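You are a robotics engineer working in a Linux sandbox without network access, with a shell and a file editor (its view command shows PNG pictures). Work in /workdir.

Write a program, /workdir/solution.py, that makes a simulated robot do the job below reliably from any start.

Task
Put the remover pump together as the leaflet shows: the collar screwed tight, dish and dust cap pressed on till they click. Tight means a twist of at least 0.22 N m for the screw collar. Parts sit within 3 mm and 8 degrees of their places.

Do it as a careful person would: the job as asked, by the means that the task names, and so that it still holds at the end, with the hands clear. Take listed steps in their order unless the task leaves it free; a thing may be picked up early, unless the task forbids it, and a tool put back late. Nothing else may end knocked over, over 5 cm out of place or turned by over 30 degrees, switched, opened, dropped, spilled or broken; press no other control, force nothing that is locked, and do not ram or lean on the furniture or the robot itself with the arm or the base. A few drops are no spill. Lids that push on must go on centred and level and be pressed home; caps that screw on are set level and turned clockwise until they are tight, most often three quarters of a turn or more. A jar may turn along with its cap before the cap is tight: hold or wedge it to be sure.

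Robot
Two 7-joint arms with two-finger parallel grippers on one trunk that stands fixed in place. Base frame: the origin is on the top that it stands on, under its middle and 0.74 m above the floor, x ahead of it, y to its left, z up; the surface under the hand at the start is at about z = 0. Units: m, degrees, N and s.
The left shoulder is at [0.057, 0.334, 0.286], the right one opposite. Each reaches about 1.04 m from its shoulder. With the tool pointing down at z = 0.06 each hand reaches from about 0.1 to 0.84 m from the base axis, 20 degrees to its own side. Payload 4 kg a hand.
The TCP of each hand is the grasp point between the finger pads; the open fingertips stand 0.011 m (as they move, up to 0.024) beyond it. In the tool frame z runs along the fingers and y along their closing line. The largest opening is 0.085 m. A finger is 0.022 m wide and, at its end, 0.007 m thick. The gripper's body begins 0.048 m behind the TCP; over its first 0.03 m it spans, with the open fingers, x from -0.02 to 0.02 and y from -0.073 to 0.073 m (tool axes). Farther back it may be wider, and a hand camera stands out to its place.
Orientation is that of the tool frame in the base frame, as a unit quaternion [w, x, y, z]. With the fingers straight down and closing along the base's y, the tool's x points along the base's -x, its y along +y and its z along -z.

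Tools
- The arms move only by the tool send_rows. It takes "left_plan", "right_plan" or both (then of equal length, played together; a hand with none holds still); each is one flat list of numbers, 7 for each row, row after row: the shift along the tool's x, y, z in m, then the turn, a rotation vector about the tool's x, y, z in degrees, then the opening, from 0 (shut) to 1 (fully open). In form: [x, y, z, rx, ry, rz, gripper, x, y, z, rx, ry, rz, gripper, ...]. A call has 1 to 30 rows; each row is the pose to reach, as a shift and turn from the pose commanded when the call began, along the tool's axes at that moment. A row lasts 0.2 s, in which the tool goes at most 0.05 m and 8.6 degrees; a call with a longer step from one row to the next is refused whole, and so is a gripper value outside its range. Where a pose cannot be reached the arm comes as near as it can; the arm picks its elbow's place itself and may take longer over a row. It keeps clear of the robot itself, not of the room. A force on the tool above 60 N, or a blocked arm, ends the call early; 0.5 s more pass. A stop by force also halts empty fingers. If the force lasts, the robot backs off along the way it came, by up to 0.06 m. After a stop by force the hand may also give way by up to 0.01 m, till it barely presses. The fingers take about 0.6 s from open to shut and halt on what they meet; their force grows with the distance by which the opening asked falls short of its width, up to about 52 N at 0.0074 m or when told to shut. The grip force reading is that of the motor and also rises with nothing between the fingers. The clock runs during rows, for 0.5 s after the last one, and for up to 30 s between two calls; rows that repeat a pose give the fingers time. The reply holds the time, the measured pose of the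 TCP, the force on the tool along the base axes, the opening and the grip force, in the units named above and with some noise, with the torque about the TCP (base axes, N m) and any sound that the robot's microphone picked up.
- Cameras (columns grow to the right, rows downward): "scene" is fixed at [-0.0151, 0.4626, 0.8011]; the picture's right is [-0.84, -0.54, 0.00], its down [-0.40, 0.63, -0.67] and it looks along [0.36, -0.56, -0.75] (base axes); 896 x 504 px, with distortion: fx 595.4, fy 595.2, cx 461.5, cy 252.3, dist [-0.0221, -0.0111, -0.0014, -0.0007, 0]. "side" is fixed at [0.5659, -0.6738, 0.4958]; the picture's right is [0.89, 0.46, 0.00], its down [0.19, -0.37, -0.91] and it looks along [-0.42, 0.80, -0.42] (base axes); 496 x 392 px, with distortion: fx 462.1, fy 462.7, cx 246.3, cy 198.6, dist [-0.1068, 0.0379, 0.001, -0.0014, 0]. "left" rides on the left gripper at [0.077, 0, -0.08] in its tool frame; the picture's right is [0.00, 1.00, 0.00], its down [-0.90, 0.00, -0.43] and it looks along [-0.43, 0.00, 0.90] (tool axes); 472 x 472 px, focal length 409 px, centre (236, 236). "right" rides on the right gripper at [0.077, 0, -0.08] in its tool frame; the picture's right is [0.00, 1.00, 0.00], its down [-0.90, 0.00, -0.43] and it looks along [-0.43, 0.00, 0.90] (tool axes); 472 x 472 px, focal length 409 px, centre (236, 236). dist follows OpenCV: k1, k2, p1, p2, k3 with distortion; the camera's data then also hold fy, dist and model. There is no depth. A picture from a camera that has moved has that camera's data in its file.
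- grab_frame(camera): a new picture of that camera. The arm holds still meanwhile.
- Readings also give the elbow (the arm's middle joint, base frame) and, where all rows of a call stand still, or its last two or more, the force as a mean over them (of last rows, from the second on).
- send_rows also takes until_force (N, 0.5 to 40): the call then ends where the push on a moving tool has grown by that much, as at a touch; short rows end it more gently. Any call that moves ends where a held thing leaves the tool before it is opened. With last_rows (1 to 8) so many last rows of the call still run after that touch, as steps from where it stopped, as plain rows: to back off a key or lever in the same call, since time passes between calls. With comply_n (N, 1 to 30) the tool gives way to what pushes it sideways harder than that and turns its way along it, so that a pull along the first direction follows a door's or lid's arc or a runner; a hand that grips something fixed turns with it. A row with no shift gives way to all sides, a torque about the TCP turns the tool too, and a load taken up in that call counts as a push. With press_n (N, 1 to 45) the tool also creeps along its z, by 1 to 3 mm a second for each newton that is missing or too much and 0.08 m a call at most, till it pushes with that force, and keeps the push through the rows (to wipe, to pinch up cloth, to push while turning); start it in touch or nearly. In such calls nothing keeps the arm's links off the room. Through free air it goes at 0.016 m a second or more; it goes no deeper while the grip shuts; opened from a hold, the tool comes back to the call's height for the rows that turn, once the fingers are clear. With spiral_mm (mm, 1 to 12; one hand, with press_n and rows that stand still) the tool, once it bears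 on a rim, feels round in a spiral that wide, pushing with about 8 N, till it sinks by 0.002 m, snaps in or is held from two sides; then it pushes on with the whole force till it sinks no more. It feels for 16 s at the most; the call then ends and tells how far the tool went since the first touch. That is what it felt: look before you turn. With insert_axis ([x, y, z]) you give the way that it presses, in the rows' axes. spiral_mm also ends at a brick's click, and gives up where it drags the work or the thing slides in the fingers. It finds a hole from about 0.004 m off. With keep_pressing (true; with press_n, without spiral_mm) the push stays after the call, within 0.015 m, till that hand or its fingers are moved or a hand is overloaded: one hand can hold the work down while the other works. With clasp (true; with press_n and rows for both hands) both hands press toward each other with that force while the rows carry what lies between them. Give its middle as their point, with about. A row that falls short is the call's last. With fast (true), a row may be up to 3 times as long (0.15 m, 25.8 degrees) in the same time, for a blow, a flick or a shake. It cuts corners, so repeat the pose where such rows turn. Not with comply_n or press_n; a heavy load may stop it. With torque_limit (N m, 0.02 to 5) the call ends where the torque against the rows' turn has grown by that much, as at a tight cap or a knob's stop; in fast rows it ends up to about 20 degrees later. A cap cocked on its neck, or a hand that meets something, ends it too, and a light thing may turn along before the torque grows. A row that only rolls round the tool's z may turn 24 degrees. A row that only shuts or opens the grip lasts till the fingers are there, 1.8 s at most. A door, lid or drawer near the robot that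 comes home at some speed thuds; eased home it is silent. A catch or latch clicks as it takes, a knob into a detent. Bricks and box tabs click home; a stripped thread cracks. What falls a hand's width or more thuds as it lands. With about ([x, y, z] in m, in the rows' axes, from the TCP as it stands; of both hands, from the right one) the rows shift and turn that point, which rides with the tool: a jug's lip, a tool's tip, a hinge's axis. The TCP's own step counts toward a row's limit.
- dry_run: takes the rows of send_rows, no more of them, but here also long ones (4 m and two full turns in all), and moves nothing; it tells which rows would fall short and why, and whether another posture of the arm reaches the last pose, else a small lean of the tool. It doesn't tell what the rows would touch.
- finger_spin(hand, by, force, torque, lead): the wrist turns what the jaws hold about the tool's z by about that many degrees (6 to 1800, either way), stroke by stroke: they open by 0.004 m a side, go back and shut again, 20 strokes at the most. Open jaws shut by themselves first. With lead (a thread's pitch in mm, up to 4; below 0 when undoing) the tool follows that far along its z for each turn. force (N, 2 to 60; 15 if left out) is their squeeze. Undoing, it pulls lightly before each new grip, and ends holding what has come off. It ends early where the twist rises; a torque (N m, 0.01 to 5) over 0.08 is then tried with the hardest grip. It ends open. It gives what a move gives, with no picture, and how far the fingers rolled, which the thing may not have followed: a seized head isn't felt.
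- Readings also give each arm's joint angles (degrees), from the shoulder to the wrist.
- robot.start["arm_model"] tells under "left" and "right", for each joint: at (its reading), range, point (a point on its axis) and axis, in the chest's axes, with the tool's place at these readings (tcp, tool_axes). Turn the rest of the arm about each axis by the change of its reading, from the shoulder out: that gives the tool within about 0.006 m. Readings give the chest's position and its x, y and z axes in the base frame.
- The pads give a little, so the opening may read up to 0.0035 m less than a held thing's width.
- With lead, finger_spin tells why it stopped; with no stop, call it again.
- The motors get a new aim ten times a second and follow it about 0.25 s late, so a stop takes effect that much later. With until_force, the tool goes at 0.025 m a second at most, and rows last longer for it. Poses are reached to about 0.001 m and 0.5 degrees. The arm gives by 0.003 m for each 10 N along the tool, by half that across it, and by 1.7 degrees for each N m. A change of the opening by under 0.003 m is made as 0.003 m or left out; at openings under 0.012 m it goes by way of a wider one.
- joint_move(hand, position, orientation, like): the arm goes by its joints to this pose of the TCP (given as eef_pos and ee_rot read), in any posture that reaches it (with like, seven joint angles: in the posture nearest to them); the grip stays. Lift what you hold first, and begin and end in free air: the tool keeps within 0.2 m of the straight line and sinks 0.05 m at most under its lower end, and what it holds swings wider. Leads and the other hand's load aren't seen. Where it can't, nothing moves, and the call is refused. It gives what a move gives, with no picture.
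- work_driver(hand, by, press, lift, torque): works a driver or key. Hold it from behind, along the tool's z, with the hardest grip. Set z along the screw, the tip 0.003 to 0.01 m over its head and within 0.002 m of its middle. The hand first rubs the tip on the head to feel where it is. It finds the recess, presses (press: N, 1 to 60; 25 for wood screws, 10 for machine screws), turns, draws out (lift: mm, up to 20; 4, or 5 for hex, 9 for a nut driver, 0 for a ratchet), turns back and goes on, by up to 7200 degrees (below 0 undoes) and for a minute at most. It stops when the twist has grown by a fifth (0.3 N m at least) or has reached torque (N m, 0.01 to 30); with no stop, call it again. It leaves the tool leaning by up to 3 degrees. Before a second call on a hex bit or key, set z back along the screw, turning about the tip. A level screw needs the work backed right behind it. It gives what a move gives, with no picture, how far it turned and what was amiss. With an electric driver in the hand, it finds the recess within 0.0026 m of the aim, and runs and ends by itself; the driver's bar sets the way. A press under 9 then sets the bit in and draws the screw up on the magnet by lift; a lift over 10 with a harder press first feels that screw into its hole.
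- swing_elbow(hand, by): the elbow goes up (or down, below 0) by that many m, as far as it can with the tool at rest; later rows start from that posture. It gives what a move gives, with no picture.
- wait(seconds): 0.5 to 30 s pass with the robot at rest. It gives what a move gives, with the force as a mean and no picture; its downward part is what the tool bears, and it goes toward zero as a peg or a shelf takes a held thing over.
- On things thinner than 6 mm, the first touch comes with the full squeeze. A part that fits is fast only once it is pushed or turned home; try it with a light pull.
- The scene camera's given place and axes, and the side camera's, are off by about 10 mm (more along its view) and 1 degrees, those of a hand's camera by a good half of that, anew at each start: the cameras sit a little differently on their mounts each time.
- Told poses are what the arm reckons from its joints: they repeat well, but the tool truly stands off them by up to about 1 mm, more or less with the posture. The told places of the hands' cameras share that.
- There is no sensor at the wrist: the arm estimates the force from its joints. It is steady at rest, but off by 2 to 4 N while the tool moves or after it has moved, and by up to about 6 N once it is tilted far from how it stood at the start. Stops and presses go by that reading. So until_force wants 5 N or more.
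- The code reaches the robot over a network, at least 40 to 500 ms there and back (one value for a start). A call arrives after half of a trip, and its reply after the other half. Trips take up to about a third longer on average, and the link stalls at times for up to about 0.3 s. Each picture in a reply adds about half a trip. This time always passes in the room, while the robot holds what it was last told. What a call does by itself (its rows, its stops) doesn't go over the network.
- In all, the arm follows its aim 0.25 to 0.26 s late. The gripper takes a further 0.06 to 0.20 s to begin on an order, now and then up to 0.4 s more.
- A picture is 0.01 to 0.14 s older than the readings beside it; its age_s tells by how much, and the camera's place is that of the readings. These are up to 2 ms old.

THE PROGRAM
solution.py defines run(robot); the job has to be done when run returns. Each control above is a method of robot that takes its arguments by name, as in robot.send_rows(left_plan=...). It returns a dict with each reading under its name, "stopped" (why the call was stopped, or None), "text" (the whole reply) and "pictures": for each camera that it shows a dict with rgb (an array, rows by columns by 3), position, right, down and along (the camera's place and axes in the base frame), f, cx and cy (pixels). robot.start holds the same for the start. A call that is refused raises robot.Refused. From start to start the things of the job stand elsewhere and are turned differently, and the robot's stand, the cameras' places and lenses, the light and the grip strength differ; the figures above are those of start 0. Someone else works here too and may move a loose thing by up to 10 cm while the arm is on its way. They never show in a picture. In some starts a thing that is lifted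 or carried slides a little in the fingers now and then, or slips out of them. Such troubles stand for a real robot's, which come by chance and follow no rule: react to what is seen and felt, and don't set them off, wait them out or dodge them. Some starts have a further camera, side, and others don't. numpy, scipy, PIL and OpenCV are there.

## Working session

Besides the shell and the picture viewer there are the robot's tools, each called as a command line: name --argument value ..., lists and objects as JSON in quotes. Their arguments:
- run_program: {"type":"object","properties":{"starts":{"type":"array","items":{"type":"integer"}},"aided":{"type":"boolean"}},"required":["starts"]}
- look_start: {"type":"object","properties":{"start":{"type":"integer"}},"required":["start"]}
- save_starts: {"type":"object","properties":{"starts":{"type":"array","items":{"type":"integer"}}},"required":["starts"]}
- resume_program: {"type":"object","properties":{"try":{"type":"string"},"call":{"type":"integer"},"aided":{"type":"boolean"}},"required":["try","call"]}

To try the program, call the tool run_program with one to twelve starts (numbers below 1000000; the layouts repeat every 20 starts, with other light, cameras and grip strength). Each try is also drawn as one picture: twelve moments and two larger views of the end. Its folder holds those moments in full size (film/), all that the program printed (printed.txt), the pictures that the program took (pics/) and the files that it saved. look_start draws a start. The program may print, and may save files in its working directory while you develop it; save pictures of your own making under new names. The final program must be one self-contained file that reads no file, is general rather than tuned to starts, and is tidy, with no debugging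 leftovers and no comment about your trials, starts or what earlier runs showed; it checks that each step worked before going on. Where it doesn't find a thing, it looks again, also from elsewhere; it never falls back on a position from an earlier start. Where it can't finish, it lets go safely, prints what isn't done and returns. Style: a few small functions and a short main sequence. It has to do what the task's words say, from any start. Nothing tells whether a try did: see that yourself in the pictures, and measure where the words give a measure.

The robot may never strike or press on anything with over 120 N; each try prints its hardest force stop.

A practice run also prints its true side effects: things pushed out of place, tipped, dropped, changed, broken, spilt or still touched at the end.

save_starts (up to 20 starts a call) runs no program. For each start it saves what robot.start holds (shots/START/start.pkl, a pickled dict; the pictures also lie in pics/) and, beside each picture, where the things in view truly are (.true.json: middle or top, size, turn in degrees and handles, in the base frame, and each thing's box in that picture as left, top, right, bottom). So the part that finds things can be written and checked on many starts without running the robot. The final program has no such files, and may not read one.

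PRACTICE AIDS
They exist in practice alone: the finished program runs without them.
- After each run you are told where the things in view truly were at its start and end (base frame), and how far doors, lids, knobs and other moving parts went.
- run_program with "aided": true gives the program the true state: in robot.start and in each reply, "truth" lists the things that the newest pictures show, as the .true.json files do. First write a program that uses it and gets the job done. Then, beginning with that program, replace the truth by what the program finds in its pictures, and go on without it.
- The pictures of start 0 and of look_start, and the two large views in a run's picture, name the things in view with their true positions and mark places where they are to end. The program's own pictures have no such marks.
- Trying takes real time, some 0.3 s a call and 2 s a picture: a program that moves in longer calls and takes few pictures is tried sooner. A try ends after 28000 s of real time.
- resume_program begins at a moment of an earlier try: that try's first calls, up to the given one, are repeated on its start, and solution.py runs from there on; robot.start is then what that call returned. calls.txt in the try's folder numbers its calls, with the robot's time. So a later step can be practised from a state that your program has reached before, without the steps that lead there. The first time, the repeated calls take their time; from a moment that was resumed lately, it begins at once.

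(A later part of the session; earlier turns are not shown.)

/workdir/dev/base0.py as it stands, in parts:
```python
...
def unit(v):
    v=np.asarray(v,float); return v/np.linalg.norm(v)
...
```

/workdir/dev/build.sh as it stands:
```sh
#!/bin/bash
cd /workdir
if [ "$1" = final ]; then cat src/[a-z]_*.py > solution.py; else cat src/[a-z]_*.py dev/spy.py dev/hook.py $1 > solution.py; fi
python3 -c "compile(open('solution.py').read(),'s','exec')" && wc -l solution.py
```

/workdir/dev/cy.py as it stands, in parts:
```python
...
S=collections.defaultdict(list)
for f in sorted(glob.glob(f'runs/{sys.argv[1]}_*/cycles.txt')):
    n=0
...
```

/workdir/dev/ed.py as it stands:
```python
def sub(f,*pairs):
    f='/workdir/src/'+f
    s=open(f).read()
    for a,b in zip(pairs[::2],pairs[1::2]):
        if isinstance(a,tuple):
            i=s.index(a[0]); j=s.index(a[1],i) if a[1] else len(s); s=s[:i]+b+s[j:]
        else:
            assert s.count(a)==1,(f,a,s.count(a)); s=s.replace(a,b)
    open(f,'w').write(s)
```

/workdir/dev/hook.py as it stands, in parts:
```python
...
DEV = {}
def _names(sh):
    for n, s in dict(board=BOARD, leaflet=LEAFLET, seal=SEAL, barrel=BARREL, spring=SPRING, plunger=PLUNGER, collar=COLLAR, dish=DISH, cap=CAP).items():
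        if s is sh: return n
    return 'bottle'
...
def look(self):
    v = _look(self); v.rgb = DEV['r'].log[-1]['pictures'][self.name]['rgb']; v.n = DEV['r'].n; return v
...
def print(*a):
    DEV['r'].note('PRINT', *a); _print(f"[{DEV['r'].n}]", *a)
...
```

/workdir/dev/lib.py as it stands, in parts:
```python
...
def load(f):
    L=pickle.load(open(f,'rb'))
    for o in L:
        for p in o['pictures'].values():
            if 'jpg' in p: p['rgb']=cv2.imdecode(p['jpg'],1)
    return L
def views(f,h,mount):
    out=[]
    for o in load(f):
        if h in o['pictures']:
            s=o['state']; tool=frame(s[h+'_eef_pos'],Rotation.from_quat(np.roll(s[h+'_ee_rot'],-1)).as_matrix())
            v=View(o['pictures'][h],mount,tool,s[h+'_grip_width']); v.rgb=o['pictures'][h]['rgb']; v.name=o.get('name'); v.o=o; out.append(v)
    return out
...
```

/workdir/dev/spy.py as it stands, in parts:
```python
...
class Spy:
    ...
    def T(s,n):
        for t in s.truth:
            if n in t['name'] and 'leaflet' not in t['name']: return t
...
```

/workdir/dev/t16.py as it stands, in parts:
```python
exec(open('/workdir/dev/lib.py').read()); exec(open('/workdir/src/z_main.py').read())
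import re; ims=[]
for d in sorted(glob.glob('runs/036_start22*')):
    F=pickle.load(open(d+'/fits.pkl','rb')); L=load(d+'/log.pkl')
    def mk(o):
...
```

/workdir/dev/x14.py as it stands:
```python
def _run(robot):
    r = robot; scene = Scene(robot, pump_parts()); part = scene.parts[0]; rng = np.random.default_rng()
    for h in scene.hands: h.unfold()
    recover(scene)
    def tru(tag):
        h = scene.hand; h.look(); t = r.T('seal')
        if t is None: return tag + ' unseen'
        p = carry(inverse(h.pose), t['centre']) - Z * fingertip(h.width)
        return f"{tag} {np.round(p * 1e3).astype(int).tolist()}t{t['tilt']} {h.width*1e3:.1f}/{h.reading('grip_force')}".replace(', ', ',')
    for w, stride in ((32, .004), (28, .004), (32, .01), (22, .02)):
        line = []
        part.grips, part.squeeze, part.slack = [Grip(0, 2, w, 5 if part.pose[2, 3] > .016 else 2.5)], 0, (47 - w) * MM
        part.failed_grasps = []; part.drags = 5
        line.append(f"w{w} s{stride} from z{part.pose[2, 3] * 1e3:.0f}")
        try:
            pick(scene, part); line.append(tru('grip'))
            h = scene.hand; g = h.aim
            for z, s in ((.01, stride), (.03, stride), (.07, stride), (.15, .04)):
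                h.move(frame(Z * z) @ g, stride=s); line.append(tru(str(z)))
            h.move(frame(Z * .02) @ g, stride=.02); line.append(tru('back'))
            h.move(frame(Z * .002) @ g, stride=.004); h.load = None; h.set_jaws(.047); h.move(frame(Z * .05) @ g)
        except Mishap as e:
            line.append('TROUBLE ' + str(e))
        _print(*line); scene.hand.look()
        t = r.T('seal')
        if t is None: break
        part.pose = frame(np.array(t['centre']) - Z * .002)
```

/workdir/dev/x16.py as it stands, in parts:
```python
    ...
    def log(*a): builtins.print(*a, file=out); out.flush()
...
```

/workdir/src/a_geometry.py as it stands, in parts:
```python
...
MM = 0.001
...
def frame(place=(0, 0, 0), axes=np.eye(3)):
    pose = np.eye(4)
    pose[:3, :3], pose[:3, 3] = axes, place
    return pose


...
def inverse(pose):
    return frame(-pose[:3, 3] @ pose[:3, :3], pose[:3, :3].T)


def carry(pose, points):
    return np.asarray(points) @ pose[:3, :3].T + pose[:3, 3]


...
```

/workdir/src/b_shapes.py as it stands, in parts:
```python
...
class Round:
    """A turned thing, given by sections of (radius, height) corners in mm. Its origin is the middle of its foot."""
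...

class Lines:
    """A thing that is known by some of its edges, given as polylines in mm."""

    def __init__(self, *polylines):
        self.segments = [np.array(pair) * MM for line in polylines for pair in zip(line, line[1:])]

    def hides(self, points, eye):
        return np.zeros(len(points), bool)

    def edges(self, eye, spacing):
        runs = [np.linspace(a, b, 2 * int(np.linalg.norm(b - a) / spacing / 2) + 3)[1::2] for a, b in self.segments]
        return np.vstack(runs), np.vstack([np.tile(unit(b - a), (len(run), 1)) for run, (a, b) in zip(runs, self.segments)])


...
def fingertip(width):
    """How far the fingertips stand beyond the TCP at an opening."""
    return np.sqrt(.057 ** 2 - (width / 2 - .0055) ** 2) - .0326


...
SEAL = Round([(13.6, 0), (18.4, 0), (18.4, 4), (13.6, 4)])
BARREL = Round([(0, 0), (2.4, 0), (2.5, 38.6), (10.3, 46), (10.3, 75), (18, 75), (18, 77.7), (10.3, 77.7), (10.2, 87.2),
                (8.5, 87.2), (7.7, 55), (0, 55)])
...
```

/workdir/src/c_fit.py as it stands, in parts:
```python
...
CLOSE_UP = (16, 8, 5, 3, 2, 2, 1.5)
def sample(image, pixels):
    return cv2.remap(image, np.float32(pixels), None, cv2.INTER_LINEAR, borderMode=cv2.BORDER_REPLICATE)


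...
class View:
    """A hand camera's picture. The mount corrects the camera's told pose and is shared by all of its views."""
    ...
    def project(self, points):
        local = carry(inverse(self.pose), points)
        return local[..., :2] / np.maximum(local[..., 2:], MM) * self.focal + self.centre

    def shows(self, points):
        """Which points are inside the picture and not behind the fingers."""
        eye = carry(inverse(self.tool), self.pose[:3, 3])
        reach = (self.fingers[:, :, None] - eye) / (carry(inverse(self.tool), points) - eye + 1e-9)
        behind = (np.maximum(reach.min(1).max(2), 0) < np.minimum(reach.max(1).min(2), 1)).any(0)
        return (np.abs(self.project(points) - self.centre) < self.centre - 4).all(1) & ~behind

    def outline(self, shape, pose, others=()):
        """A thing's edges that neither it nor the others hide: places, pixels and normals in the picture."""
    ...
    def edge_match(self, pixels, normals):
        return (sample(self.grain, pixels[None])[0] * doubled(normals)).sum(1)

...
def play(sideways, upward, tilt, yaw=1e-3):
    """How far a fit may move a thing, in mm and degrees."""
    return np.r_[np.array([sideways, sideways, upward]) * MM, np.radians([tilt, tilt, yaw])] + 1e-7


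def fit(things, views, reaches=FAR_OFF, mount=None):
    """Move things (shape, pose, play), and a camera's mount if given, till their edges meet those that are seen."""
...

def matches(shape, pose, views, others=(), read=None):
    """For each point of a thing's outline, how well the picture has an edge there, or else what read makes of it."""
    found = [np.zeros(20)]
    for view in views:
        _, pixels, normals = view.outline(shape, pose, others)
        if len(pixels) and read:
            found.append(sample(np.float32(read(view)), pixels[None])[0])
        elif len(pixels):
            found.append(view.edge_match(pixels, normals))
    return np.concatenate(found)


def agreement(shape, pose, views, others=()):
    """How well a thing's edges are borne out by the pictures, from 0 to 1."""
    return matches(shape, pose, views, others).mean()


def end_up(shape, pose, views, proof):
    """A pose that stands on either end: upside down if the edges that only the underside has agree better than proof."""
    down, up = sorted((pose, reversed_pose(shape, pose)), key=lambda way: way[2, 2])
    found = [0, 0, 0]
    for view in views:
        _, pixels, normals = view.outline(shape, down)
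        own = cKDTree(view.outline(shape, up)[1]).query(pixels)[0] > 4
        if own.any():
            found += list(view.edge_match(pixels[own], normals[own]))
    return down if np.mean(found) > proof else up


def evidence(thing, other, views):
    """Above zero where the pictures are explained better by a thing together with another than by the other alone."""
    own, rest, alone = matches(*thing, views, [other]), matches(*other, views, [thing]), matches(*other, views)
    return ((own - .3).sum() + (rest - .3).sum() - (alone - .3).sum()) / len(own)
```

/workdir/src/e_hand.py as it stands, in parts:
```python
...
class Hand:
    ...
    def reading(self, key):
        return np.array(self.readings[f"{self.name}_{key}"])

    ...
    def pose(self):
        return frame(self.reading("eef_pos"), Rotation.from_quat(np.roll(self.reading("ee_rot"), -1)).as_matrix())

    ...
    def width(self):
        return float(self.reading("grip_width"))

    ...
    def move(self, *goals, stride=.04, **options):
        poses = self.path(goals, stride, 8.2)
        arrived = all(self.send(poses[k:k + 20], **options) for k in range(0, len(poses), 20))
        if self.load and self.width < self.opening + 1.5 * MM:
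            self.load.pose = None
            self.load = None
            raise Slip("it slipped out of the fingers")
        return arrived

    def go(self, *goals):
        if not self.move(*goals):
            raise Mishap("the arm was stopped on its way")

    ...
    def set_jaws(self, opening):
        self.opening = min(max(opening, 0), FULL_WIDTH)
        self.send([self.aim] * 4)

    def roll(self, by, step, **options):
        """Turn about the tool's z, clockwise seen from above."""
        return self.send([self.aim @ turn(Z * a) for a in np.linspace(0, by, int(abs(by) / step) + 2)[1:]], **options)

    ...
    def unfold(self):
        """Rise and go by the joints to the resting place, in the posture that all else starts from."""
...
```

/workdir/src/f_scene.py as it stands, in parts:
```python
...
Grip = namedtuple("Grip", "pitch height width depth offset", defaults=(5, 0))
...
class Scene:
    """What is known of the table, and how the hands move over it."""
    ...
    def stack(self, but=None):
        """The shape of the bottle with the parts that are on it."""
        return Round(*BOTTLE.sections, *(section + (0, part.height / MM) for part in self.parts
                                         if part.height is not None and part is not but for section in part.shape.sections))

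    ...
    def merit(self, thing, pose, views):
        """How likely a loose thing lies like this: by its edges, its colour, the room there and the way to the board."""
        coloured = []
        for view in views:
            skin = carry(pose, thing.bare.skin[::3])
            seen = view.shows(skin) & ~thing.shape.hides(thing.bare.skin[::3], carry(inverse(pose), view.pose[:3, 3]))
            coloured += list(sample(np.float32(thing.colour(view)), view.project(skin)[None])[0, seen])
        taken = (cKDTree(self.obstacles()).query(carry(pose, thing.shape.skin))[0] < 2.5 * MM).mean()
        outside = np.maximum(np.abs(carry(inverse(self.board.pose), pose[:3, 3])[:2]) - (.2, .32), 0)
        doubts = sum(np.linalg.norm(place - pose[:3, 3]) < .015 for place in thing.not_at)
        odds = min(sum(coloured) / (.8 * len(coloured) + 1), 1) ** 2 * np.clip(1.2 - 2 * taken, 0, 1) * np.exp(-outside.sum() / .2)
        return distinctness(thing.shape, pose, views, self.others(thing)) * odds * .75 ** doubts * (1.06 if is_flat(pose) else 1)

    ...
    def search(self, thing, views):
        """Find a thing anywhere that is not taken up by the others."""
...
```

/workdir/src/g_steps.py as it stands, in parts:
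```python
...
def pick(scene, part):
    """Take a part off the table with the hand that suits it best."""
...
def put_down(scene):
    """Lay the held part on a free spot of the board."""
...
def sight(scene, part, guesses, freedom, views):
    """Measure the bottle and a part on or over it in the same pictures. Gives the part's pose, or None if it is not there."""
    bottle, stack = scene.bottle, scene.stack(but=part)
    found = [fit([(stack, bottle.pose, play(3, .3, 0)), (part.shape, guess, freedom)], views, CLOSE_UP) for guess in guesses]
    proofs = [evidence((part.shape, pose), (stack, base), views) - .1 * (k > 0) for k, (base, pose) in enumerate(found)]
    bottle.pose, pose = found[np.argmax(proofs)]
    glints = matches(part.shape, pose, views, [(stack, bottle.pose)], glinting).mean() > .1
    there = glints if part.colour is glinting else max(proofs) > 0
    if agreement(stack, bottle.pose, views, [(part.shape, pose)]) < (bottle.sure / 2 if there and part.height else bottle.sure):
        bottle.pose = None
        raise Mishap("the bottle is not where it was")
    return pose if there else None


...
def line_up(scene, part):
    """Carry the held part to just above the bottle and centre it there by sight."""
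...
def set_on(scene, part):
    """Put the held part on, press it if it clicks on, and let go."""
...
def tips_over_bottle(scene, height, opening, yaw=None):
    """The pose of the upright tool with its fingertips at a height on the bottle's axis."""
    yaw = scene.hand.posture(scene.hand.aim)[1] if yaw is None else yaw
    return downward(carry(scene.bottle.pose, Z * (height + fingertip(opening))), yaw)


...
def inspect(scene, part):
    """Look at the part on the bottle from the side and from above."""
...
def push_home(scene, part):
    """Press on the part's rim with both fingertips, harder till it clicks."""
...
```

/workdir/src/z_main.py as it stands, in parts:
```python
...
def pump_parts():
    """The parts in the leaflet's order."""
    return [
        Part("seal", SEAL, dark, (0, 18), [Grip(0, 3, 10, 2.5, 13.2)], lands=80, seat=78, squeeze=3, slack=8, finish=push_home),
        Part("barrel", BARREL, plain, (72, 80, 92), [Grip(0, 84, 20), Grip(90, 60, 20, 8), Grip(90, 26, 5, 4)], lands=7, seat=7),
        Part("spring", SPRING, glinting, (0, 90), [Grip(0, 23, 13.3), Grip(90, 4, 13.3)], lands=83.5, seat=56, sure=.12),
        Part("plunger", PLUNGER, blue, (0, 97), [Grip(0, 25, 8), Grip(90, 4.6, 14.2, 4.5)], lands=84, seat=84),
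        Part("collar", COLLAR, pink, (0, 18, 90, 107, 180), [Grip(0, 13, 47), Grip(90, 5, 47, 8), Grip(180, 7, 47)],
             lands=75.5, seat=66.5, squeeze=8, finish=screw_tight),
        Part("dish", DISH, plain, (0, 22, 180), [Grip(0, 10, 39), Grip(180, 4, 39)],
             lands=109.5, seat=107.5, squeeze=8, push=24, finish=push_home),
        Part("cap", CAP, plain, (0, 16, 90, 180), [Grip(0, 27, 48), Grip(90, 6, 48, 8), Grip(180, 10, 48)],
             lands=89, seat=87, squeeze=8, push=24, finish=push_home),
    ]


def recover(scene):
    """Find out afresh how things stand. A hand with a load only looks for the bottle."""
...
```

```bash
cd /workdir && python3 - <<'E'
import glob,re,collections,numpy as np
F=collections.defaultdict(list)
for f in sorted(glob.glob('runs/03[1356]*/trace.txt')+glob.glob('runs/027*/trace.txt')):
    L=open(f).read().split('\n')
    for i,l in enumerate(L):
        if l.startswith('## best line_up') or l.startswith('## best hold_out') or l.startswith('## best hand_over'):
            m=next((x for x in L[i::-1] if x.startswith('## take')),None)
            w=re.search(r'w=([\d.]+)/([\d.]+)',L[i+1])
            if m and w: F[m.split()[2],l.split()[2]].append(float(w[2]))
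for k,v in sorted(F.items()): print(k,len(v),sorted(v)[:7] if k[1]!='hand_over' else [x for x in sorted(v) if x>.6][:4])
E
python3 - <<'E'
exec(open('/workdir/dev/ed.py').read())
sub('e_hand.py','self.width < self.opening + 1.5 * MM:','self.reading("grip_force") < 1:')
sub('b_shapes.py','class Lines:','''class Oval:
    """A turned thing that is squashed along its y to a share of its width."""

    def __init__(self, shape, share):
        self.shape, self.scale, self.height = shape, np.array([1, share, 1]), shape.height

    def hides(self, points, eye):
        return self.shape.hides(points / self.scale, eye / self.scale)

    def edges(self, eye, spacing):
        points, tangents = self.shape.edges(eye / self.scale, spacing)
        return points * self.scale, unit(tangents * self.scale)


class Lines:''','BARREL = Round(','SQUEEZED_SEAL = Oval(SEAL, .6)\nBARREL = Round(')
sub('c_fit.py','def end_up(','''def colour_share(shape, pose, views, colour, others=()):
    """How much of a thing's surface has a colour, where nothing hides it."""
    skin, found = carry(pose, shape.skin), [0]
    for view in views:
        seen = view.shows(skin)
        for other, where in ((shape, pose), *others):
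            seen &= ~other.hides(carry(inverse(where), skin), carry(inverse(where), view.pose[:3, 3]))
        found += list(sample(np.float32(colour(view)), view.project(skin)[None])[0, seen])
    return np.mean(found)


def end_up(''')
sub('f_scene.py',('        coloured = []\n','        taken = '),'        coloured = colour_share(thing.bare, pose, views, thing.colour, [(thing.shape, pose)] * (thing.bare is not thing.shape))\n',
 'min(sum(coloured) / (.8 * len(coloured) + 1), 1)','min(coloured / .8, 1)')
sub('c_fit.py','skin, found = carry(pose, shape.skin), [0]','skin, found = carry(pose, shape.skin[::3]), [0]')
sub('g_steps.py',('    bottle, stack = scene.bottle, scene.stack(but=part)','        bottle.pose = None'),'''    bottle, stack = scene.bottle, scene.stack(but=part)
    shape = SQUEEZED_SEAL if part.shape is SEAL and scene.hand.load else part.shape
    found = [fit([(stack, bottle.pose, play(3, .3, 0)), (shape, guess, freedom)], views, CLOSE_UP) for guess in guesses]
    proofs = [evidence((shape, pose), (stack, base), views) - .1 * (k > 0) for k, (base, pose) in enumerate(found)]
    bottle.pose, pose = found[np.argmax(proofs)]
    if part.colour is glinting:
        there = matches(shape, pose, views, [(stack, bottle.pose)], glinting).mean() > .1
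    else:
        there = max(proofs) > 0 and colour_share(shape, pose, views, part.colour, [(stack, bottle.pose)]) > .4
    if agreement(stack, bottle.pose, views, [(shape, pose)]) < (bottle.sure / 2 if there and part.height else bottle.sure):
''')
sub('z_main.py','[Grip(0, 3, 10, 2.5, 13.2)], lands=80, seat=78, squeeze=3, slack=8','[Grip(0, 4, 21, 6.5)], lands=83, seat=78, squeeze=0, slack=25')
E
grep -n "coloured\|taken = " src/f_scene.py; sed -n '/^def sight/,/^def over_bottle/p' src/g_steps.py; cat dev/t14.py | head -30; ls dev/t1[0-5].py | xargs grep -l evidence
```

```text
('barrel', 'hand_over') 65 [16.9, 17.2, 17.4, 17.6]
('barrel', 'hold_out') 4 [17.3, 17.4, 20.1, 21.6]
('barrel', 'line_up') 38 [17.1, 17.2, 17.7, 17.7, 17.7, 17.9, 17.9]
('cap', 'hand_over') 12 [27.8, 30.4, 31.1, 37.1]
('cap', 'hold_out') 2 [24.6, 37.7]
('cap', 'line_up') 43 [25.1, 25.3, 27.1, 28.3, 28.4, 28.6, 28.7]
('collar', 'hand_over') 7 [36.5, 37.2, 39.8]
('collar', 'hold_out') 1 [28.1]
('collar', 'line_up') 44 [24.5, 24.8, 25.5, 26.7, 27.1, 27.5, 28.8]
('dish', 'hand_over') 16 [24.3, 24.7, 24.7, 24.8]
('dish', 'hold_out') 3 [0.1, 24.0, 42.2]
('dish', 'line_up') 43 [24.7, 26.4, 27.8, 27.9, 28.4, 28.7, 29.0]
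('plunger', 'hand_over') 6 [17.7, 17.8, 21.4]
('plunger', 'line_up') 38 [16.7, 17.2, 17.6, 17.9, 18.0, 18.7, 20.9]
('seal', 'line_up') 41 [0.0, 0.0, 0.1, 8.1, 9.9, 9.9, 9.9]
('spring', 'hand_over') 6 [17.1, 20.1, 25.1]
('spring', 'line_up') 38 [16.2, 16.6, 16.9, 17.0, 17.2, 17.3, 17.6]
108:        coloured = colour_share(thing.bare, pose, views, thing.colour, [(thing.shape, pose)] * (thing.bare is not thing.shape))
109:        taken = (cKDTree(self.obstacles()).query(carry(pose, thing.shape.skin))[0] < 2.5 * MM).mean()
112:        odds = min(coloured / .8, 1) ** 2 * np.clip(1.2 - 2 * taken, 0, 1) * np.exp(-outside.sum() / .2)
def sight(scene, part, guesses, freedom, views):
    """Measure the bottle and a part on or over it in the same pictures. Gives the part's pose, or None if it is not there."""
    bottle, stack = scene.bottle, scene.stack(but=part)
    shape = SQUEEZED_SEAL if part.shape is SEAL and scene.hand.load else part.shape
    found = [fit([(stack, bottle.pose, play(3, .3, 0)), (shape, guess, freedom)], views, CLOSE_UP) for guess in guesses]
    proofs = [evidence((shape, pose), (stack, base), views) - .1 * (k > 0) for k, (base, pose) in enumerate(found)]
    bottle.pose, pose = found[np.argmax(proofs)]
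    if part.colour is glinting:
        there = matches(shape, pose, views, [(stack, bottle.pose)], glinting).mean() > .1
    else:
        there = max(proofs) > 0 and colour_share(shape, pose, views, part.colour, [(stack, bottle.pose)]) > .4
    if agreement(stack, bottle.pose, views, [(shape, pose)]) < (bottle.sure / 2 if there and part.height else bottle.sure):
        bottle.pose = None
        raise Mishap("the bottle is not where it was")
    return pose if there else None


def over_bottle(scene, height):
__name__='x'; exec(open('dev/t13.py').read())
sc=scene_of(33); b=sc.parts[1]
def tr(h,t):
    f=sys._getframe(1).f_locals; print(h.name,f['way'],f['spot'],f['top'],h.posture(t),np.round(gaps(f['tool'],0,f['obstacles'])*1e3),np.round(gaps(f['tool'],0,f['obstacles']-f['way'])*1e3)); b.pose=frame(f['way'])@b.pose; raise Mishap()
sc.travel=tr
np.set_printoptions(precision=3)
for k in range(3):
  try: pick(sc,b); break
  except Mishap: pass
```

```bash
cd /workdir && python3 - <<'E'
exec(open('/workdir/dev/ed.py').read())
sub('f_scene.py','[(thing.shape, pose)] * (thing.bare is not thing.shape))','[(thing.shape, pose)])')
E
cat > dev/t17.py <<'E'
exec(open('/workdir/dev/lib.py').read()); exec(open('/workdir/src/z_main.py').read())
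import collections,multiprocessing as mp
P=pump_parts(); N=[p.name for p in P]
def one(d):
    R=[]
    F=pickle.load(open(d+'/fits.pkl','rb')); L={int(o['name']):o for o in load(d+'/log.pkl')}
    def mk(o,m):
        h=list(o['pictures'])[0]; s=o['state']; tool=frame(s[h+'_eef_pos'],Rotation.from_quat(np.roll(s[h+'_ee_rot'],-1)).as_matrix())
        return View(o['pictures'][h],m,tool,s[h+'_grip_width'])
    last={}
    for f in F['fits']:
        if f['who']!='sight': continue
        (_,sec,_,_,bp),(n,_,_,_,pp)=f['things']; V=[mk(L[k],f['mount']) for k in f['views']]; p=P[N.index(n)]; st=Round(*sec)
        R.append((n,len(V),'present',evidence((p.shape,pp),(st,bp),V),colour_share(p.shape,pp,V,p.colour,[(st,bp)]),d[-6:],f['views'][0]))
        if len(V)==2: last[n]=(sec,bp,pp,V)
    for n,(sec,bp,pp,V) in last.items():
        if n=='cap': continue
        p,q=P[N.index(n)],P[N.index(n)+1]; st=Round(*sec,*(s+(0,(pp-bp)[2,3]*1e3) for s in p.shape.sections)); out=[]
        for k,h in enumerate(sorted({q.lands,q.seat})):
            b,x=fit([(st,bp,play(3,.3,0)),(q.shape,bp@frame(Z*h),play(1,2,3))],V,CLOSE_UP)
            out.append((evidence((q.shape,x),(st,b),V)-.1*k,colour_share(q.shape,x,V,q.colour,[(st,b)]) if q.name!='spring' else matches(q.shape,x,V,[(st,b)],glinting).mean()))
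        R.append((q.name,2,'absent',*max(out),d[-6:],0))
    return R
D=[d for d in sorted(glob.glob('runs/03[13]_*')+glob.glob('runs/027_*')) if glob.glob(d+'/log.pkl')]
with mp.Pool(2) as pool: R=sum(pool.map(one,D),[])
G=collections.defaultdict(list)
for r in R: G[r[:3]].append(r[3:5])
for k in sorted(G,key=lambda k:(N.index(k[0]),k[1:])):
    a=np.sort(np.array(G[k]),0); a=a if k[2]=='present' else a[::-1]
    print(k,len(a),'ev',a[[0,1,2,len(a)//2],0],'col',a[[0,1,2,len(a)//2],1])
E
timeout 570 python3 dev/t17.py
```

```text
('seal', 1, 'present') 37 ev [0.21 0.22 0.28 0.33] col [0.67 0.72 0.74 0.84]
('seal', 2, 'present') 60 ev [0.37 0.37 0.38 0.44] col [0.73 0.74 0.76 0.85]
('barrel', 1, 'present') 46 ev [0.08 0.08 0.09 0.22] col [0.98 0.98 0.98 0.98]
('barrel', 2, 'absent') 30 ev [-0.03 -0.04 -0.13 -0.19] col [0.99 0.99 0.99 0.99]
('barrel', 2, 'present') 30 ev [0.37 0.38 0.39 0.43] col [0.99 0.99 0.99 0.99]
('spring', 1, 'present') 46 ev [0.13 0.14 0.16 0.23] col [0.74 0.74 0.75 0.89]
('spring', 2, 'absent') 30 ev [0.23 0.21 0.2  0.16] col [0.04 0.04 0.03 0.02]
('spring', 2, 'present') 30 ev [0.16 0.2  0.21 0.26] col [0.33 0.34 0.35 0.49]
('plunger', 1, 'present') 44 ev [0.09 0.1  0.1  0.18] col [0. 0. 0. 0.]
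('plunger', 2, 'absent') 30 ev [-0.07 -0.2  -0.2  -0.26] col [0. 0. 0. 0.]
('plunger', 2, 'present') 30 ev [0.18 0.2  0.21 0.29] col [0. 0. 0. 0.]
('collar', 1, 'present') 193 ev [0.01 0.17 0.17 0.56] col [0.24 0.79 0.81 0.94]
('collar', 2, 'absent') 30 ev [-0.47 -0.52 -0.55 -0.69] col [0. 0. 0. 0.]
('collar', 2, 'present') 59 ev [0.63 0.67 0.69 0.75] col [0.85 0.88 0.9  0.95]
('dish', 1, 'present') 39 ev [0.23 0.32 0.33 0.45] col [0.98 0.98 0.98 0.98]
('dish', 2, 'absent') 30 ev [-0.23 -0.31 -0.32 -0.47] col [0.99 0.99 0.99 0.99]
('dish', 2, 'present') 50 ev [0.29 0.3  0.32 0.46] col [0.99 0.99 0.99 0.99]
('cap', 1, 'present') 35 ev [0.32 0.33 0.33 0.43] col [0.99 0.99 0.99 0.99]
('cap', 2, 'absent') 29 ev [-0.1  -0.15 -0.15 -0.32] col [0.99 0.99 0.99 0.99]
('cap', 2, 'present') 36 ev [0.44 0.54 0.55 0.61] col [0.99 0.99 0.99 0.99]
```

```bash
cd /workdir && python3 - <<'E'
exec(open('/workdir/dev/ed.py').read())
sub('g_steps.py',('    if part.colour is glinting:','    if agreement(stack'),'''    if part.colour in (dark, glinting):
        there = colour_share(shape, pose, views, part.colour, [(stack, bottle.pose)]) > (.4 if part.colour is dark else .15)
    else:
        there = max(proofs) > 0
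''')
sub('c_fit.py',('def matches(','def agreement('),'''def matches(shape, pose, views, others=()):
    """For each point of a thing's outline, how well the picture has an edge there."""
    found = [np.zeros(20)]
    for view in views:
        _, pixels, normals = view.outline(shape, pose, others)
        if len(pixels):
            found.append(view.edge_match(pixels, normals))
    return np.concatenate(found)


''')
E
sed -i "s/ if q.name!='spring' else matches(q.shape,x,V,\[(st,b)\],glinting).mean()//; s/if f\['who'\]!='sight': continue/if f['who']!='sight' or f['things'][1][0] not in ('barrel','spring'): continue/" dev/t17.py; timeout 570 python3 dev/t17.py | grep spring
cat > dev/x13.py <<'E'

_cs = colour_share
def colour_share(shape, *a):
    v = _cs(shape, *a)
    if sys._getframe(1).f_code.co_name == 'sight': DEV['line'].append('c%.2f' % v)
    return v
def _run(robot):
    r = robot; scene = Scene(robot, pump_parts()); part = scene.parts[0]; out = open('cycles.txt', 'w')
    for h in scene.hands: h.unfold()
    recover(scene)
    def tru(tag):
        h = scene.hand; t = r.T('seal')
        if t is None: return tag + ' unseen'
        p = carry(inverse(h.pose), t['centre']) - Z * fingertip(h.width)
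        return f"{tag}{np.round(p * 1e3).astype(int).tolist()}t{t['tilt']}/{h.reading('grip_force')}".replace(' ', '')
    def on(tag): return f"{tag}{np.round((np.array(r.T('seal')['centre']) - r.T('bottle')['centre']) * 1e3 - (0, 0, 39)).astype(int).tolist()}t{r.T('seal')['tilt']}".replace(' ', '')
    for k in range(8):
        DEV['line'] = line = []; part.failed_grasps = []
        try:
            if part.pose is None or scene.bottle.pose is None: recover(scene)
            line.append(f"z{part.pose[2, 3] * 1e3:.0f}")
            pick(scene, part); h = scene.hand
            line_up(scene, part); line += [tru('held'), on('over')]
            set_on(scene, part)
            try: inspect(scene, part)
            finally: line.append(on('on'))
            if k == 7:
                push_home(scene, part); inspect(scene, part); line.append(on('home'))
            else:
                h.opening = .047; h.go(tips_over_bottle(scene, .1, .021)); h.go(tips_over_bottle(scene, .0775, .021)); h.set_jaws(.021)
                part.height = None; scene.bottle.shape = scene.stack(); h.load = part
                put_down(scene); h.look(); part.pose = frame(np.array(r.T('seal')['centre']) - Z * .002)
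        except Mishap as e:
            line.append('TROUBLE ' + str(e)); part.height = None; scene.bottle.shape = scene.stack()
            with contextlib.suppress(Mishap): recover(scene)
        builtins.print(r.n, *line, file=out); out.flush()
E
python3 - <<'E'
p='/workdir/dev/hook.py'; s=open(p).read()
s=s.replace("        if s is sh: return n","        if s is sh or s is getattr(sh, 'shape', None): return n"); open(p,'w').write(s)
E
dev/build.sh dev/x13.py
```

```text
('spring', 1, 'present') 46 ev [0.13 0.14 0.16 0.23] col [0.74 0.74 0.75 0.89]
('spring', 2, 'absent') 30 ev [0.23 0.21 0.2  0.16] col [0.06 0.06 0.05 0.02]
('spring', 2, 'present') 30 ev [0.16 0.2  0.21 0.26] col [0.33 0.34 0.35 0.49]
1414 solution.py
```

run_program --starts '[312,316,317,210]' --aided true

```text
start 312: the program ran to its end; ended at 113 s after 39 calls; force stops 0; side effects: rp seal is still touched; picture: runs/042_start312/film.png
truly, at the start (base frame, m): neck seal middle [0.246, 0.009, 0.02], turned -96.0 degrees; pump barrel middle [0.377, -0.006, 0.016], turned 106.0 degrees; coil spring middle [0.291, 0.054, 0.024], turned 152.0 degrees; pump plunger middle [0.261, 0.16, 0.016], turned -170.0 degrees; screw collar middle [0.325, -0.166, 0.025], turned 83.0 degrees; pump dish middle [0.242, -0.06, 0.018], turned -167.0 degrees; dust cap middle [0.385, -0.21, 0.02], turned -15.0 degrees; remover pump leaflet middle [0.545, -0.123, 0.133], turned -96.0 degrees; ribbon reel middle [0.533, -0.436, 0.015], turned -6.0 degrees; pump bottle middle [0.316, -0.089, 0.051], turned -96.0 degrees; small work board middle [0.276, -0.085, 0.037], turned -96.0 degrees; ribbon reel middle [0.478, -0.561, 0.015], turned -6.0 degrees
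truly, at the end (base frame, m): neck seal middle [0.315, -0.089, 0.101], turned -97.0 degrees; pump barrel middle [0.377, -0.006, 0.016], turned 106.0 degrees; coil spring middle [0.291, 0.054, 0.024], turned 152.0 degrees; pump plunger middle [0.261, 0.16, 0.016], turned -170.0 degrees; screw collar middle [0.325, -0.166, 0.025], turned 83.0 degrees; pump dish middle [0.242, -0.06, 0.018], turned -167.0 degrees; dust cap middle [0.385, -0.21, 0.02], turned -15.0 degrees; pump bottle middle [0.316, -0.089, 0.051], turned -96.0 degrees; small work board middle [0.276, -0.085, 0.037], turned -96.0 degrees; remover pump leaflet middle [0.545, -0.123, 0.133], turned -96.0 degrees; purple shorts middle [0.322, 0.462, 0.038], its own corners (two of the hem, then the upper outer ends) [[0.306, 0.418, 0.005], [0.437, 0.413, 0.005], [0.447, 0.516, 0.01], [0.303, 0.558, 0.006]], the middle of its top edge [0.4, 0.474, 0.005], 18% lying open; washing tub middle [0.343, 0.466, 0.043], turned -6.0 degrees; ribbon reel middle [0.533, -0.436, 0.015], turned -6.0 degrees
    try: _run(r)
         ~~~~^^^
  File "solution.py", line 1401, in _run
    line_up(scene, part); line += [tru('held'), on('over')]
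    ~~~~~~~^^^^^^^^^^^^^
  File "solution.py", line 1044, in line_up
    pose = sight(scene, part, guesses, play(1.5, 1.5, 3), [hand.look()])
  File "solution.py", line 1334, in sight
    pose = _sight(scene, part, guesses, freedom, views); return pose
  File "solution.py", line 1020, in sight
    there = colour_share(shape, pose, views, part.colour, [(stack, bottle.pose)]) > (.4 if part.colour is dark else .15)
            ~~~~~~~~~~~~^^^^^^^^^^^^^^^^^^^^^^^^^^^^^^^^^^^^^^^^^^^^^^^^^^^^^^^^^
  File "solution.py", line 1382, in colour_share
    v = _cs(shape, *a)
  File "solution.py", line 362, in colour_share
    skin, found = carry(pose, shape.skin[::3]), [0]
                              ^^^^^^^^^^
AttributeError: 'Oval' object has no attribute 'skin'

start 316: the program ran to its end; ended at 98 s after 39 calls; force stops 0; side effects: rp seal is still touched; picture: runs/042_start316/film.png
truly, at the start (base frame, m): neck seal middle [0.251, 0.131, 0.02], turned -88.0 degrees; pump barrel middle [0.387, -0.142, 0.019], turned -31.0 degrees; coil spring middle [0.283, 0.008, 0.024], turned 13.0 degrees; pump plunger middle [0.279, 0.307, 0.016], turned -84.0 degrees; screw collar middle [0.396, -0.022, 0.022], turned 111.0 degrees; pump dish middle [0.256, -0.049, 0.018], turned -88.0 degrees; dust cap middle [0.297, -0.177, 0.03], turned 95.0 degrees; remover pump leaflet middle [0.554, 0.106, 0.133], turned -86.0 degrees; pump bottle middle [0.334, 0.044, 0.051], turned -88.0 degrees; small work board middle [0.294, 0.043, 0.037], turned -88.0 degrees; ribbon reel middle [0.602, -0.265, 0.015], turned 2.0 degrees; ribbon reel middle [0.567, -0.397, 0.015], turned 2.0 degrees; wrapping paper pack middle [0.567, 0.484, 0.016], turned -85.0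 degrees
truly, at the end (base frame, m): neck seal middle [0.335, 0.043, 0.102], turned -89.0 degrees; pump barrel middle [0.387, -0.142, 0.019], turned -31.0 degrees; coil spring middle [0.283, 0.008, 0.024], turned 13.0 degrees; pump plunger middle [0.279, 0.307, 0.016], turned -84.0 degrees; screw collar middle [0.396, -0.022, 0.022], turned 111.0 degrees; pump dish middle [0.256, -0.049, 0.018], turned -88.0 degrees; dust cap middle [0.297, -0.177, 0.03], turned 95.0 degrees; pump bottle middle [0.334, 0.044, 0.051], turned -88.0 degrees; small work board middle [0.294, 0.043, 0.037], turned -88.0 degrees; remover pump leaflet middle [0.554, 0.106, 0.133], turned -86.0 degrees; purple shorts middle [0.257, 0.59, 0.038], its own corners (two of the hem, then the upper outer ends) [[0.248, 0.544, 0.005], [0.378, 0.559, 0.005], [0.372, 0.663, 0.01], [0.223, 0.682, 0.006]], the middle of its top edge [0.331, 0.614, 0.005], 18% lying open; washing tub middle [0.277, 0.597, 0.043], turned 2.0 degrees; ribbon reel middle [0.602, -0.265, 0.015], turned 2.0 degrees; wrapping paper pack middle [0.567, 0.484, 0.016], turned -85.0 degrees
    try: _run(r)
         ~~~~^^^
  File "solution.py", line 1401, in _run
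    line_up(scene, part); line += [tru('held'), on('over')]
    ~~~~~~~^^^^^^^^^^^^^
  File "solution.py", line 1044, in line_up
    pose = sight(scene, part, guesses, play(1.5, 1.5, 3), [hand.look()])
  File "solution.py", line 1334, in sight
    pose = _sight(scene, part, guesses, freedom, views); return pose
  File "solution.py", line 1020, in sight
    there = colour_share(shape, pose, views, part.colour, [(stack, bottle.pose)]) > (.4 if part.colour is dark else .15)
            ~~~~~~~~~~~~^^^^^^^^^^^^^^^^^^^^^^^^^^^^^^^^^^^^^^^^^^^^^^^^^^^^^^^^^
  File "solution.py", line 1382, in colour_share
    v = _cs(shape, *a)
  File "solution.py", line 362, in colour_share
    skin, found = carry(pose, shape.skin[::3]), [0]
                              ^^^^^^^^^^
AttributeError: 'Oval' object has no attribute 'skin'

start 317: the program ran to its end; ended at 102 s after 39 calls; force stops 0; side effects: rp seal is still touched; picture: runs/042_start317/film.png
truly, at the start (base frame, m): neck seal middle [0.188, 0.067, 0.02], turned -95.0 degrees; pump barrel middle [0.341, 0.002, 0.011], turned 148.0 degrees; coil spring middle [0.335, 0.094, 0.007], turned -99.0 degrees; pump plunger middle [0.275, 0.237, 0.006], turned 37.0 degrees; screw collar middle [0.288, -0.115, 0.025], turned -30.0 degrees; pump dish middle [0.165, -0.296, 0.008], turned 81.0 degrees; dust cap middle [0.262, -0.199, 0.03], turned 37.0 degrees; remover pump leaflet middle [0.49, -0.048, 0.133], turned -95.0 degrees; pump bottle middle [0.261, -0.029, 0.051], turned -95.0 degrees; small work board middle [0.221, -0.026, 0.037], turned -95.0 degrees; wrapping paper pack middle [0.544, 0.379, 0.016], turned -92.0 degrees; ribbon reel middle [0.489, -0.369, 0.015], turned -5.0 degrees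; ribbon reel middle [0.439, -0.495, 0.015], turned -5.0 degrees
truly, at the end (base frame, m): neck seal middle [0.261, -0.029, 0.101], turned -93.0 degrees; pump barrel middle [0.341, 0.002, 0.011], turned 148.0 degrees; coil spring middle [0.335, 0.094, 0.007], turned -99.0 degrees; pump plunger middle [0.275, 0.237, 0.006], turned 37.0 degrees; screw collar middle [0.288, -0.115, 0.025], turned -30.0 degrees; pump dish middle [0.165, -0.296, 0.008], turned 81.0 degrees; dust cap middle [0.262, -0.199, 0.03], turned 37.0 degrees; pump bottle middle [0.261, -0.029, 0.051], turned -95.0 degrees; small work board middle [0.221, -0.026, 0.037], turned -95.0 degrees; remover pump leaflet middle [0.49, -0.048, 0.133], turned -95.0 degrees; purple shorts middle [0.249, 0.522, 0.038], its own corners (two of the hem, then the upper outer ends) [[0.235, 0.478, 0.005], [0.366, 0.476, 0.005], [0.372, 0.58, 0.01], [0.226, 0.618, 0.006]], the middle of its top edge [0.326, 0.536, 0.005], 18% lying open; washing tub middle [0.27, 0.527, 0.043], turned -5.0 degrees; ribbon reel middle [0.489, -0.369, 0.015], turned -5.0 degrees
    try: _run(r)
         ~~~~^^^
  File "solution.py", line 1401, in _run
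    line_up(scene, part); line += [tru('held'), on('over')]
    ~~~~~~~^^^^^^^^^^^^^
  File "solution.py", line 1044, in line_up
    pose = sight(scene, part, guesses, play(1.5, 1.5, 3), [hand.look()])
  File "solution.py", line 1334, in sight
    pose = _sight(scene, part, guesses, freedom, views); return pose
  File "solution.py", line 1020, in sight
    there = colour_share(shape, pose, views, part.colour, [(stack, bottle.pose)]) > (.4 if part.colour is dark else .15)
            ~~~~~~~~~~~~^^^^^^^^^^^^^^^^^^^^^^^^^^^^^^^^^^^^^^^^^^^^^^^^^^^^^^^^^
  File "solution.py", line 1382, in colour_share
    v = _cs(shape, *a)
  File "solution.py", line 362, in colour_share
    skin, found = carry(pose, shape.skin[::3]), [0]
                              ^^^^^^^^^^
AttributeError: 'Oval' object has no attribute 'skin'

start 210: the program ran to its end; ended at 107 s after 39 calls; force stops 0; side effects: rp seal is still touched; picture: runs/042_start210/film.png
truly, at the start (base frame, m): neck seal middle [0.211, 0.048, 0.02], turned -91.0 degrees; pump barrel middle [0.34, 0.114, 0.019], turned 94.0 degrees; coil spring middle [0.382, -0.179, 0.014], turned 11.0 degrees; pump plunger middle [0.213, 0.128, 0.026], turned -91.0 degrees; screw collar middle [0.289, -0.139, 0.025], turned -91.0 degrees; pump dish middle [0.329, -0.277, 0.015], turned -64.0 degrees; dust cap middle [0.379, -0.121, 0.02], turned -80.0 degrees; remover pump leaflet middle [0.52, -0.047, 0.133], turned -91.0 degrees; ribbon reel middle [0.54, -0.367, 0.015], turned -1.0 degrees; pump bottle middle [0.29, -0.044, 0.051], turned -91.0 degrees; ribbon reel middle [0.498, -0.497, 0.015], turned -1.0 degrees; small work board middle [0.25, -0.043, 0.037], turned -91.0 degrees
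truly, at the end (base frame, m): neck seal middle [0.29, -0.044, 0.1], turned -91.0 degrees; pump barrel middle [0.34, 0.114, 0.019], turned 94.0 degrees; coil spring middle [0.382, -0.179, 0.014], turned 11.0 degrees; pump plunger middle [0.213, 0.128, 0.026], turned -91.0 degrees; screw collar middle [0.289, -0.139, 0.025], turned -91.0 degrees; pump dish middle [0.329, -0.277, 0.015], turned -64.0 degrees; dust cap middle [0.379, -0.121, 0.02], turned -80.0 degrees; pump bottle middle [0.29, -0.044, 0.051], turned -91.0 degrees; small work board middle [0.25, -0.043, 0.037], turned -91.0 degrees; remover pump leaflet middle [0.52, -0.047, 0.133], turned -91.0 degrees; washing tub middle [0.263, 0.512, 0.043], turned -1.0 degrees; ribbon reel middle [0.54, -0.367, 0.015], turned -1.0 degrees
    try: _run(r)
         ~~~~^^^
  File "solution.py", line 1401, in _run
    line_up(scene, part); line += [tru('held'), on('over')]
    ~~~~~~~^^^^^^^^^^^^^
  File "solution.py", line 1044, in line_up
    pose = sight(scene, part, guesses, play(1.5, 1.5, 3), [hand.look()])
  File "solution.py", line 1334, in sight
    pose = _sight(scene, part, guesses, freedom, views); return pose
  File "solution.py", line 1020, in sight
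    there = colour_share(shape, pose, views, part.colour, [(stack, bottle.pose)]) > (.4 if part.colour is dark else .15)
            ~~~~~~~~~~~~^^^^^^^^^^^^^^^^^^^^^^^^^^^^^^^^^^^^^^^^^^^^^^^^^^^^^^^^^
  File "solution.py", line 1382, in colour_share
    v = _cs(shape, *a)
  File "solution.py", line 362, in colour_share
    skin, found = carry(pose, shape.skin[::3]), [0]
                              ^^^^^^^^^^
AttributeError: 'Oval' object has no attribute 'skin'
```

```bash
cd /workdir && tail -n 20 runs/042*/cycles.txt | cut -c1-170
```

```text
==> runs/042_start210/cycles.txt <==

==> runs/042_start312/cycles.txt <==

==> runs/042_start316/cycles.txt <==

==> runs/042_start317/cycles.txt <==
```

```bash
cd /workdir && python3 - <<'E'
exec(open('/workdir/dev/ed.py').read())
sub('b_shapes.py','''        self.shape, self.scale, self.height = shape, np.array([1, share, 1]), shape.height
''','''        self.shape, self.scale = shape, np.array([1, share, 1])
        self.height, self.skin = shape.height, shape.skin * self.scale
''')
E
dev/build.sh dev/x13.py
```

```text
1415 solution.py
```

run_program --starts '[312,316,317]' --aided true

```text
start 312: the program ran to its end; ended at 197 s after 81 calls; force stops 0; side effects: none; picture: runs/043_start312/film.png
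truly, at the start (base frame, m): neck seal middle [0.246, 0.009, 0.02], turned -96.0 degrees; pump barrel middle [0.377, -0.006, 0.016], turned 106.0 degrees; coil spring middle [0.291, 0.054, 0.024], turned 152.0 degrees; pump plunger middle [0.261, 0.16, 0.016], turned -170.0 degrees; screw collar middle [0.325, -0.166, 0.025], turned 83.0 degrees; pump dish middle [0.242, -0.06, 0.018], turned -167.0 degrees; dust cap middle [0.385, -0.21, 0.02], turned -15.0 degrees; remover pump leaflet middle [0.545, -0.123, 0.133], turned -96.0 degrees; ribbon reel middle [0.533, -0.436, 0.015], turned -6.0 degrees; pump bottle middle [0.316, -0.089, 0.051], turned -96.0 degrees; small work board middle [0.276, -0.085, 0.037], turned -96.0 degrees; ribbon reel middle [0.478, -0.561, 0.015], turned -6.0 degrees
truly, at the end (base frame, m): neck seal middle [0.318, 0.078, 0.028], turned 83.0 degrees; pump barrel middle [0.377, -0.007, 0.016], turned 105.0 degrees; coil spring middle [0.291, 0.054, 0.024], turned 152.0 degrees; pump plunger middle [0.261, 0.16, 0.016], turned -170.0 degrees; screw collar middle [0.325, -0.166, 0.025], turned 83.0 degrees; pump dish middle [0.242, -0.06, 0.018], turned -167.0 degrees; dust cap middle [0.385, -0.21, 0.02], turned -15.0 degrees; pump bottle middle [0.279, -0.013, 0.051], turned -94.0 degrees; remover pump leaflet middle [0.545, -0.123, 0.133], turned -96.0 degrees; small work board middle [0.276, -0.085, 0.037], turned -96.0 degrees; purple shorts middle [0.322, 0.462, 0.038], its own corners (two of the hem, then the upper outer ends) [[0.306, 0.418, 0.005], [0.437, 0.413, 0.005], [0.447, 0.516, 0.01], [0.303, 0.558, 0.006]], the middle of its top edge [0.4, 0.474, 0.005], 18% lying open; washing tub middle [0.343, 0.466, 0.043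], turned -6.0 degrees
Traceback (most recent call last):
  File "solution.py", line 1376, in run
    try: _run(r)
         ~~~~^^^
  File "solution.py", line 1400, in _run
    line.append(f"z{part.pose[2, 3] * 1e3:.0f}")
                    ~~~~~~~~~^^^^^^
TypeError: 'NoneType' object is not subscriptable

start 316: the program ran to its end; ended at 422 s after 226 calls; force stops 0; side effects: none; picture: runs/043_start316/film.png
truly, at the start (base frame, m): neck seal middle [0.251, 0.131, 0.02], turned -88.0 degrees; pump barrel middle [0.387, -0.142, 0.019], turned -31.0 degrees; coil spring middle [0.283, 0.008, 0.024], turned 13.0 degrees; pump plunger middle [0.279, 0.307, 0.016], turned -84.0 degrees; screw collar middle [0.396, -0.022, 0.022], turned 111.0 degrees; pump dish middle [0.256, -0.049, 0.018], turned -88.0 degrees; dust cap middle [0.297, -0.177, 0.03], turned 95.0 degrees; remover pump leaflet middle [0.554, 0.106, 0.133], turned -86.0 degrees; pump bottle middle [0.334, 0.044, 0.051], turned -88.0 degrees; small work board middle [0.294, 0.043, 0.037], turned -88.0 degrees; ribbon reel middle [0.602, -0.265, 0.015], turned 2.0 degrees; ribbon reel middle [0.567, -0.397, 0.015], turned 2.0 degrees; wrapping paper pack middle [0.567, 0.484, 0.016], turned -85.0 degrees
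truly, at the end (base frame, m): neck seal middle [0.322, -0.082, 0.092], turned -44.0 degrees; pump barrel middle [0.387, -0.142, 0.019], turned -31.0 degrees; coil spring middle [0.283, 0.008, 0.024], turned 13.0 degrees; pump plunger middle [0.279, 0.307, 0.016], turned -84.0 degrees; screw collar middle [0.396, -0.022, 0.022], turned 111.0 degrees; pump dish middle [0.256, -0.049, 0.018], turned -88.0 degrees; dust cap middle [0.297, -0.177, 0.03], turned 95.0 degrees; pump bottle middle [0.323, -0.082, 0.051], turned -44.0 degrees; purple shorts middle [0.257, 0.59, 0.038], its own corners (two of the hem, then the upper outer ends) [[0.248, 0.544, 0.005], [0.378, 0.559, 0.005], [0.372, 0.663, 0.01], [0.223, 0.682, 0.006]], the middle of its top edge [0.331, 0.614, 0.005], 18% lying open; washing tub middle [0.277, 0.597, 0.043], turned 2.0 degrees; small work board middle [0.294, 0.043, 0.037], turned -88.0 degrees; remover pump leaflet middle [0.554, 0.106, 0.133], turned -86.0 degrees; ribbon reel middle [0.602, -0.265, 0.015], turned 2.0 degrees; ribbon reel middle [0.567, -0.397, 0.015], turned 2.0 degrees; wrapping paper pack middle [0.567, 0.484, 0.016], turned -85.0 degrees

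start 317: the program ran to its end; ended at 415 s after 211 calls; force stops 0; side effects: rp seal on the floor; picture: runs/043_start317/film.png
truly, at the start (base frame, m): neck seal middle [0.188, 0.067, 0.02], turned -95.0 degrees; pump barrel middle [0.341, 0.002, 0.011], turned 148.0 degrees; coil spring middle [0.335, 0.094, 0.007], turned -99.0 degrees; pump plunger middle [0.275, 0.237, 0.006], turned 37.0 degrees; screw collar middle [0.288, -0.115, 0.025], turned -30.0 degrees; pump dish middle [0.165, -0.296, 0.008], turned 81.0 degrees; dust cap middle [0.262, -0.199, 0.03], turned 37.0 degrees; remover pump leaflet middle [0.49, -0.048, 0.133], turned -95.0 degrees; pump bottle middle [0.261, -0.029, 0.051], turned -95.0 degrees; small work board middle [0.221, -0.026, 0.037], turned -95.0 degrees; wrapping paper pack middle [0.544, 0.379, 0.016], turned -92.0 degrees; ribbon reel middle [0.489, -0.369, 0.015], turned -5.0 degrees; ribbon reel middle [0.439, -0.495, 0.015], turned -5.0 degrees
truly, at the end (base frame, m): neck seal middle [1.246, -1.722, -0.722], turned 95.0 degrees; pump barrel middle [0.341, 0.002, 0.011], turned 148.0 degrees; coil spring middle [0.335, 0.094, 0.007], turned -99.0 degrees; pump plunger middle [0.275, 0.237, 0.006], turned 37.0 degrees; screw collar middle [0.288, -0.115, 0.025], turned -30.0 degrees; pump dish middle [0.165, -0.296, 0.008], turned 81.0 degrees; dust cap middle [0.262, -0.199, 0.03], turned 37.0 degrees; pump bottle middle [0.261, -0.029, 0.051], turned -93.0 degrees; remover pump leaflet middle [0.49, -0.048, 0.133], turned -95.0 degrees; small work board middle [0.221, -0.026, 0.037], turned -95.0 degrees; purple shorts middle [0.249, 0.522, 0.038], its own corners (two of the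 hem, then the upper outer ends) [[0.235, 0.478, 0.005], [0.366, 0.476, 0.005], [0.372, 0.58, 0.01], [0.226, 0.618, 0.006]], the middle of its top edge [0.326, 0.536, 0.005], 18% lying open; washing tub middle [0.27, 0.527, 0.043], turned -5.0 degrees; ribbon reel middle [0.489, -0.369, 0.015], turned -5.0 degrees; ribbon reel middle [0.439, -0.495, 0.015], turned -5.0 degrees
Traceback (most recent call last):
  File "solution.py", line 1376, in run
    try: _run(r)
         ~~~~^^^
  File "solution.py", line 1400, in _run
    line.append(f"z{part.pose[2, 3] * 1e3:.0f}")
                    ~~~~~~~~~^^^^^^
TypeError: 'NoneType' object is not subscriptable
```

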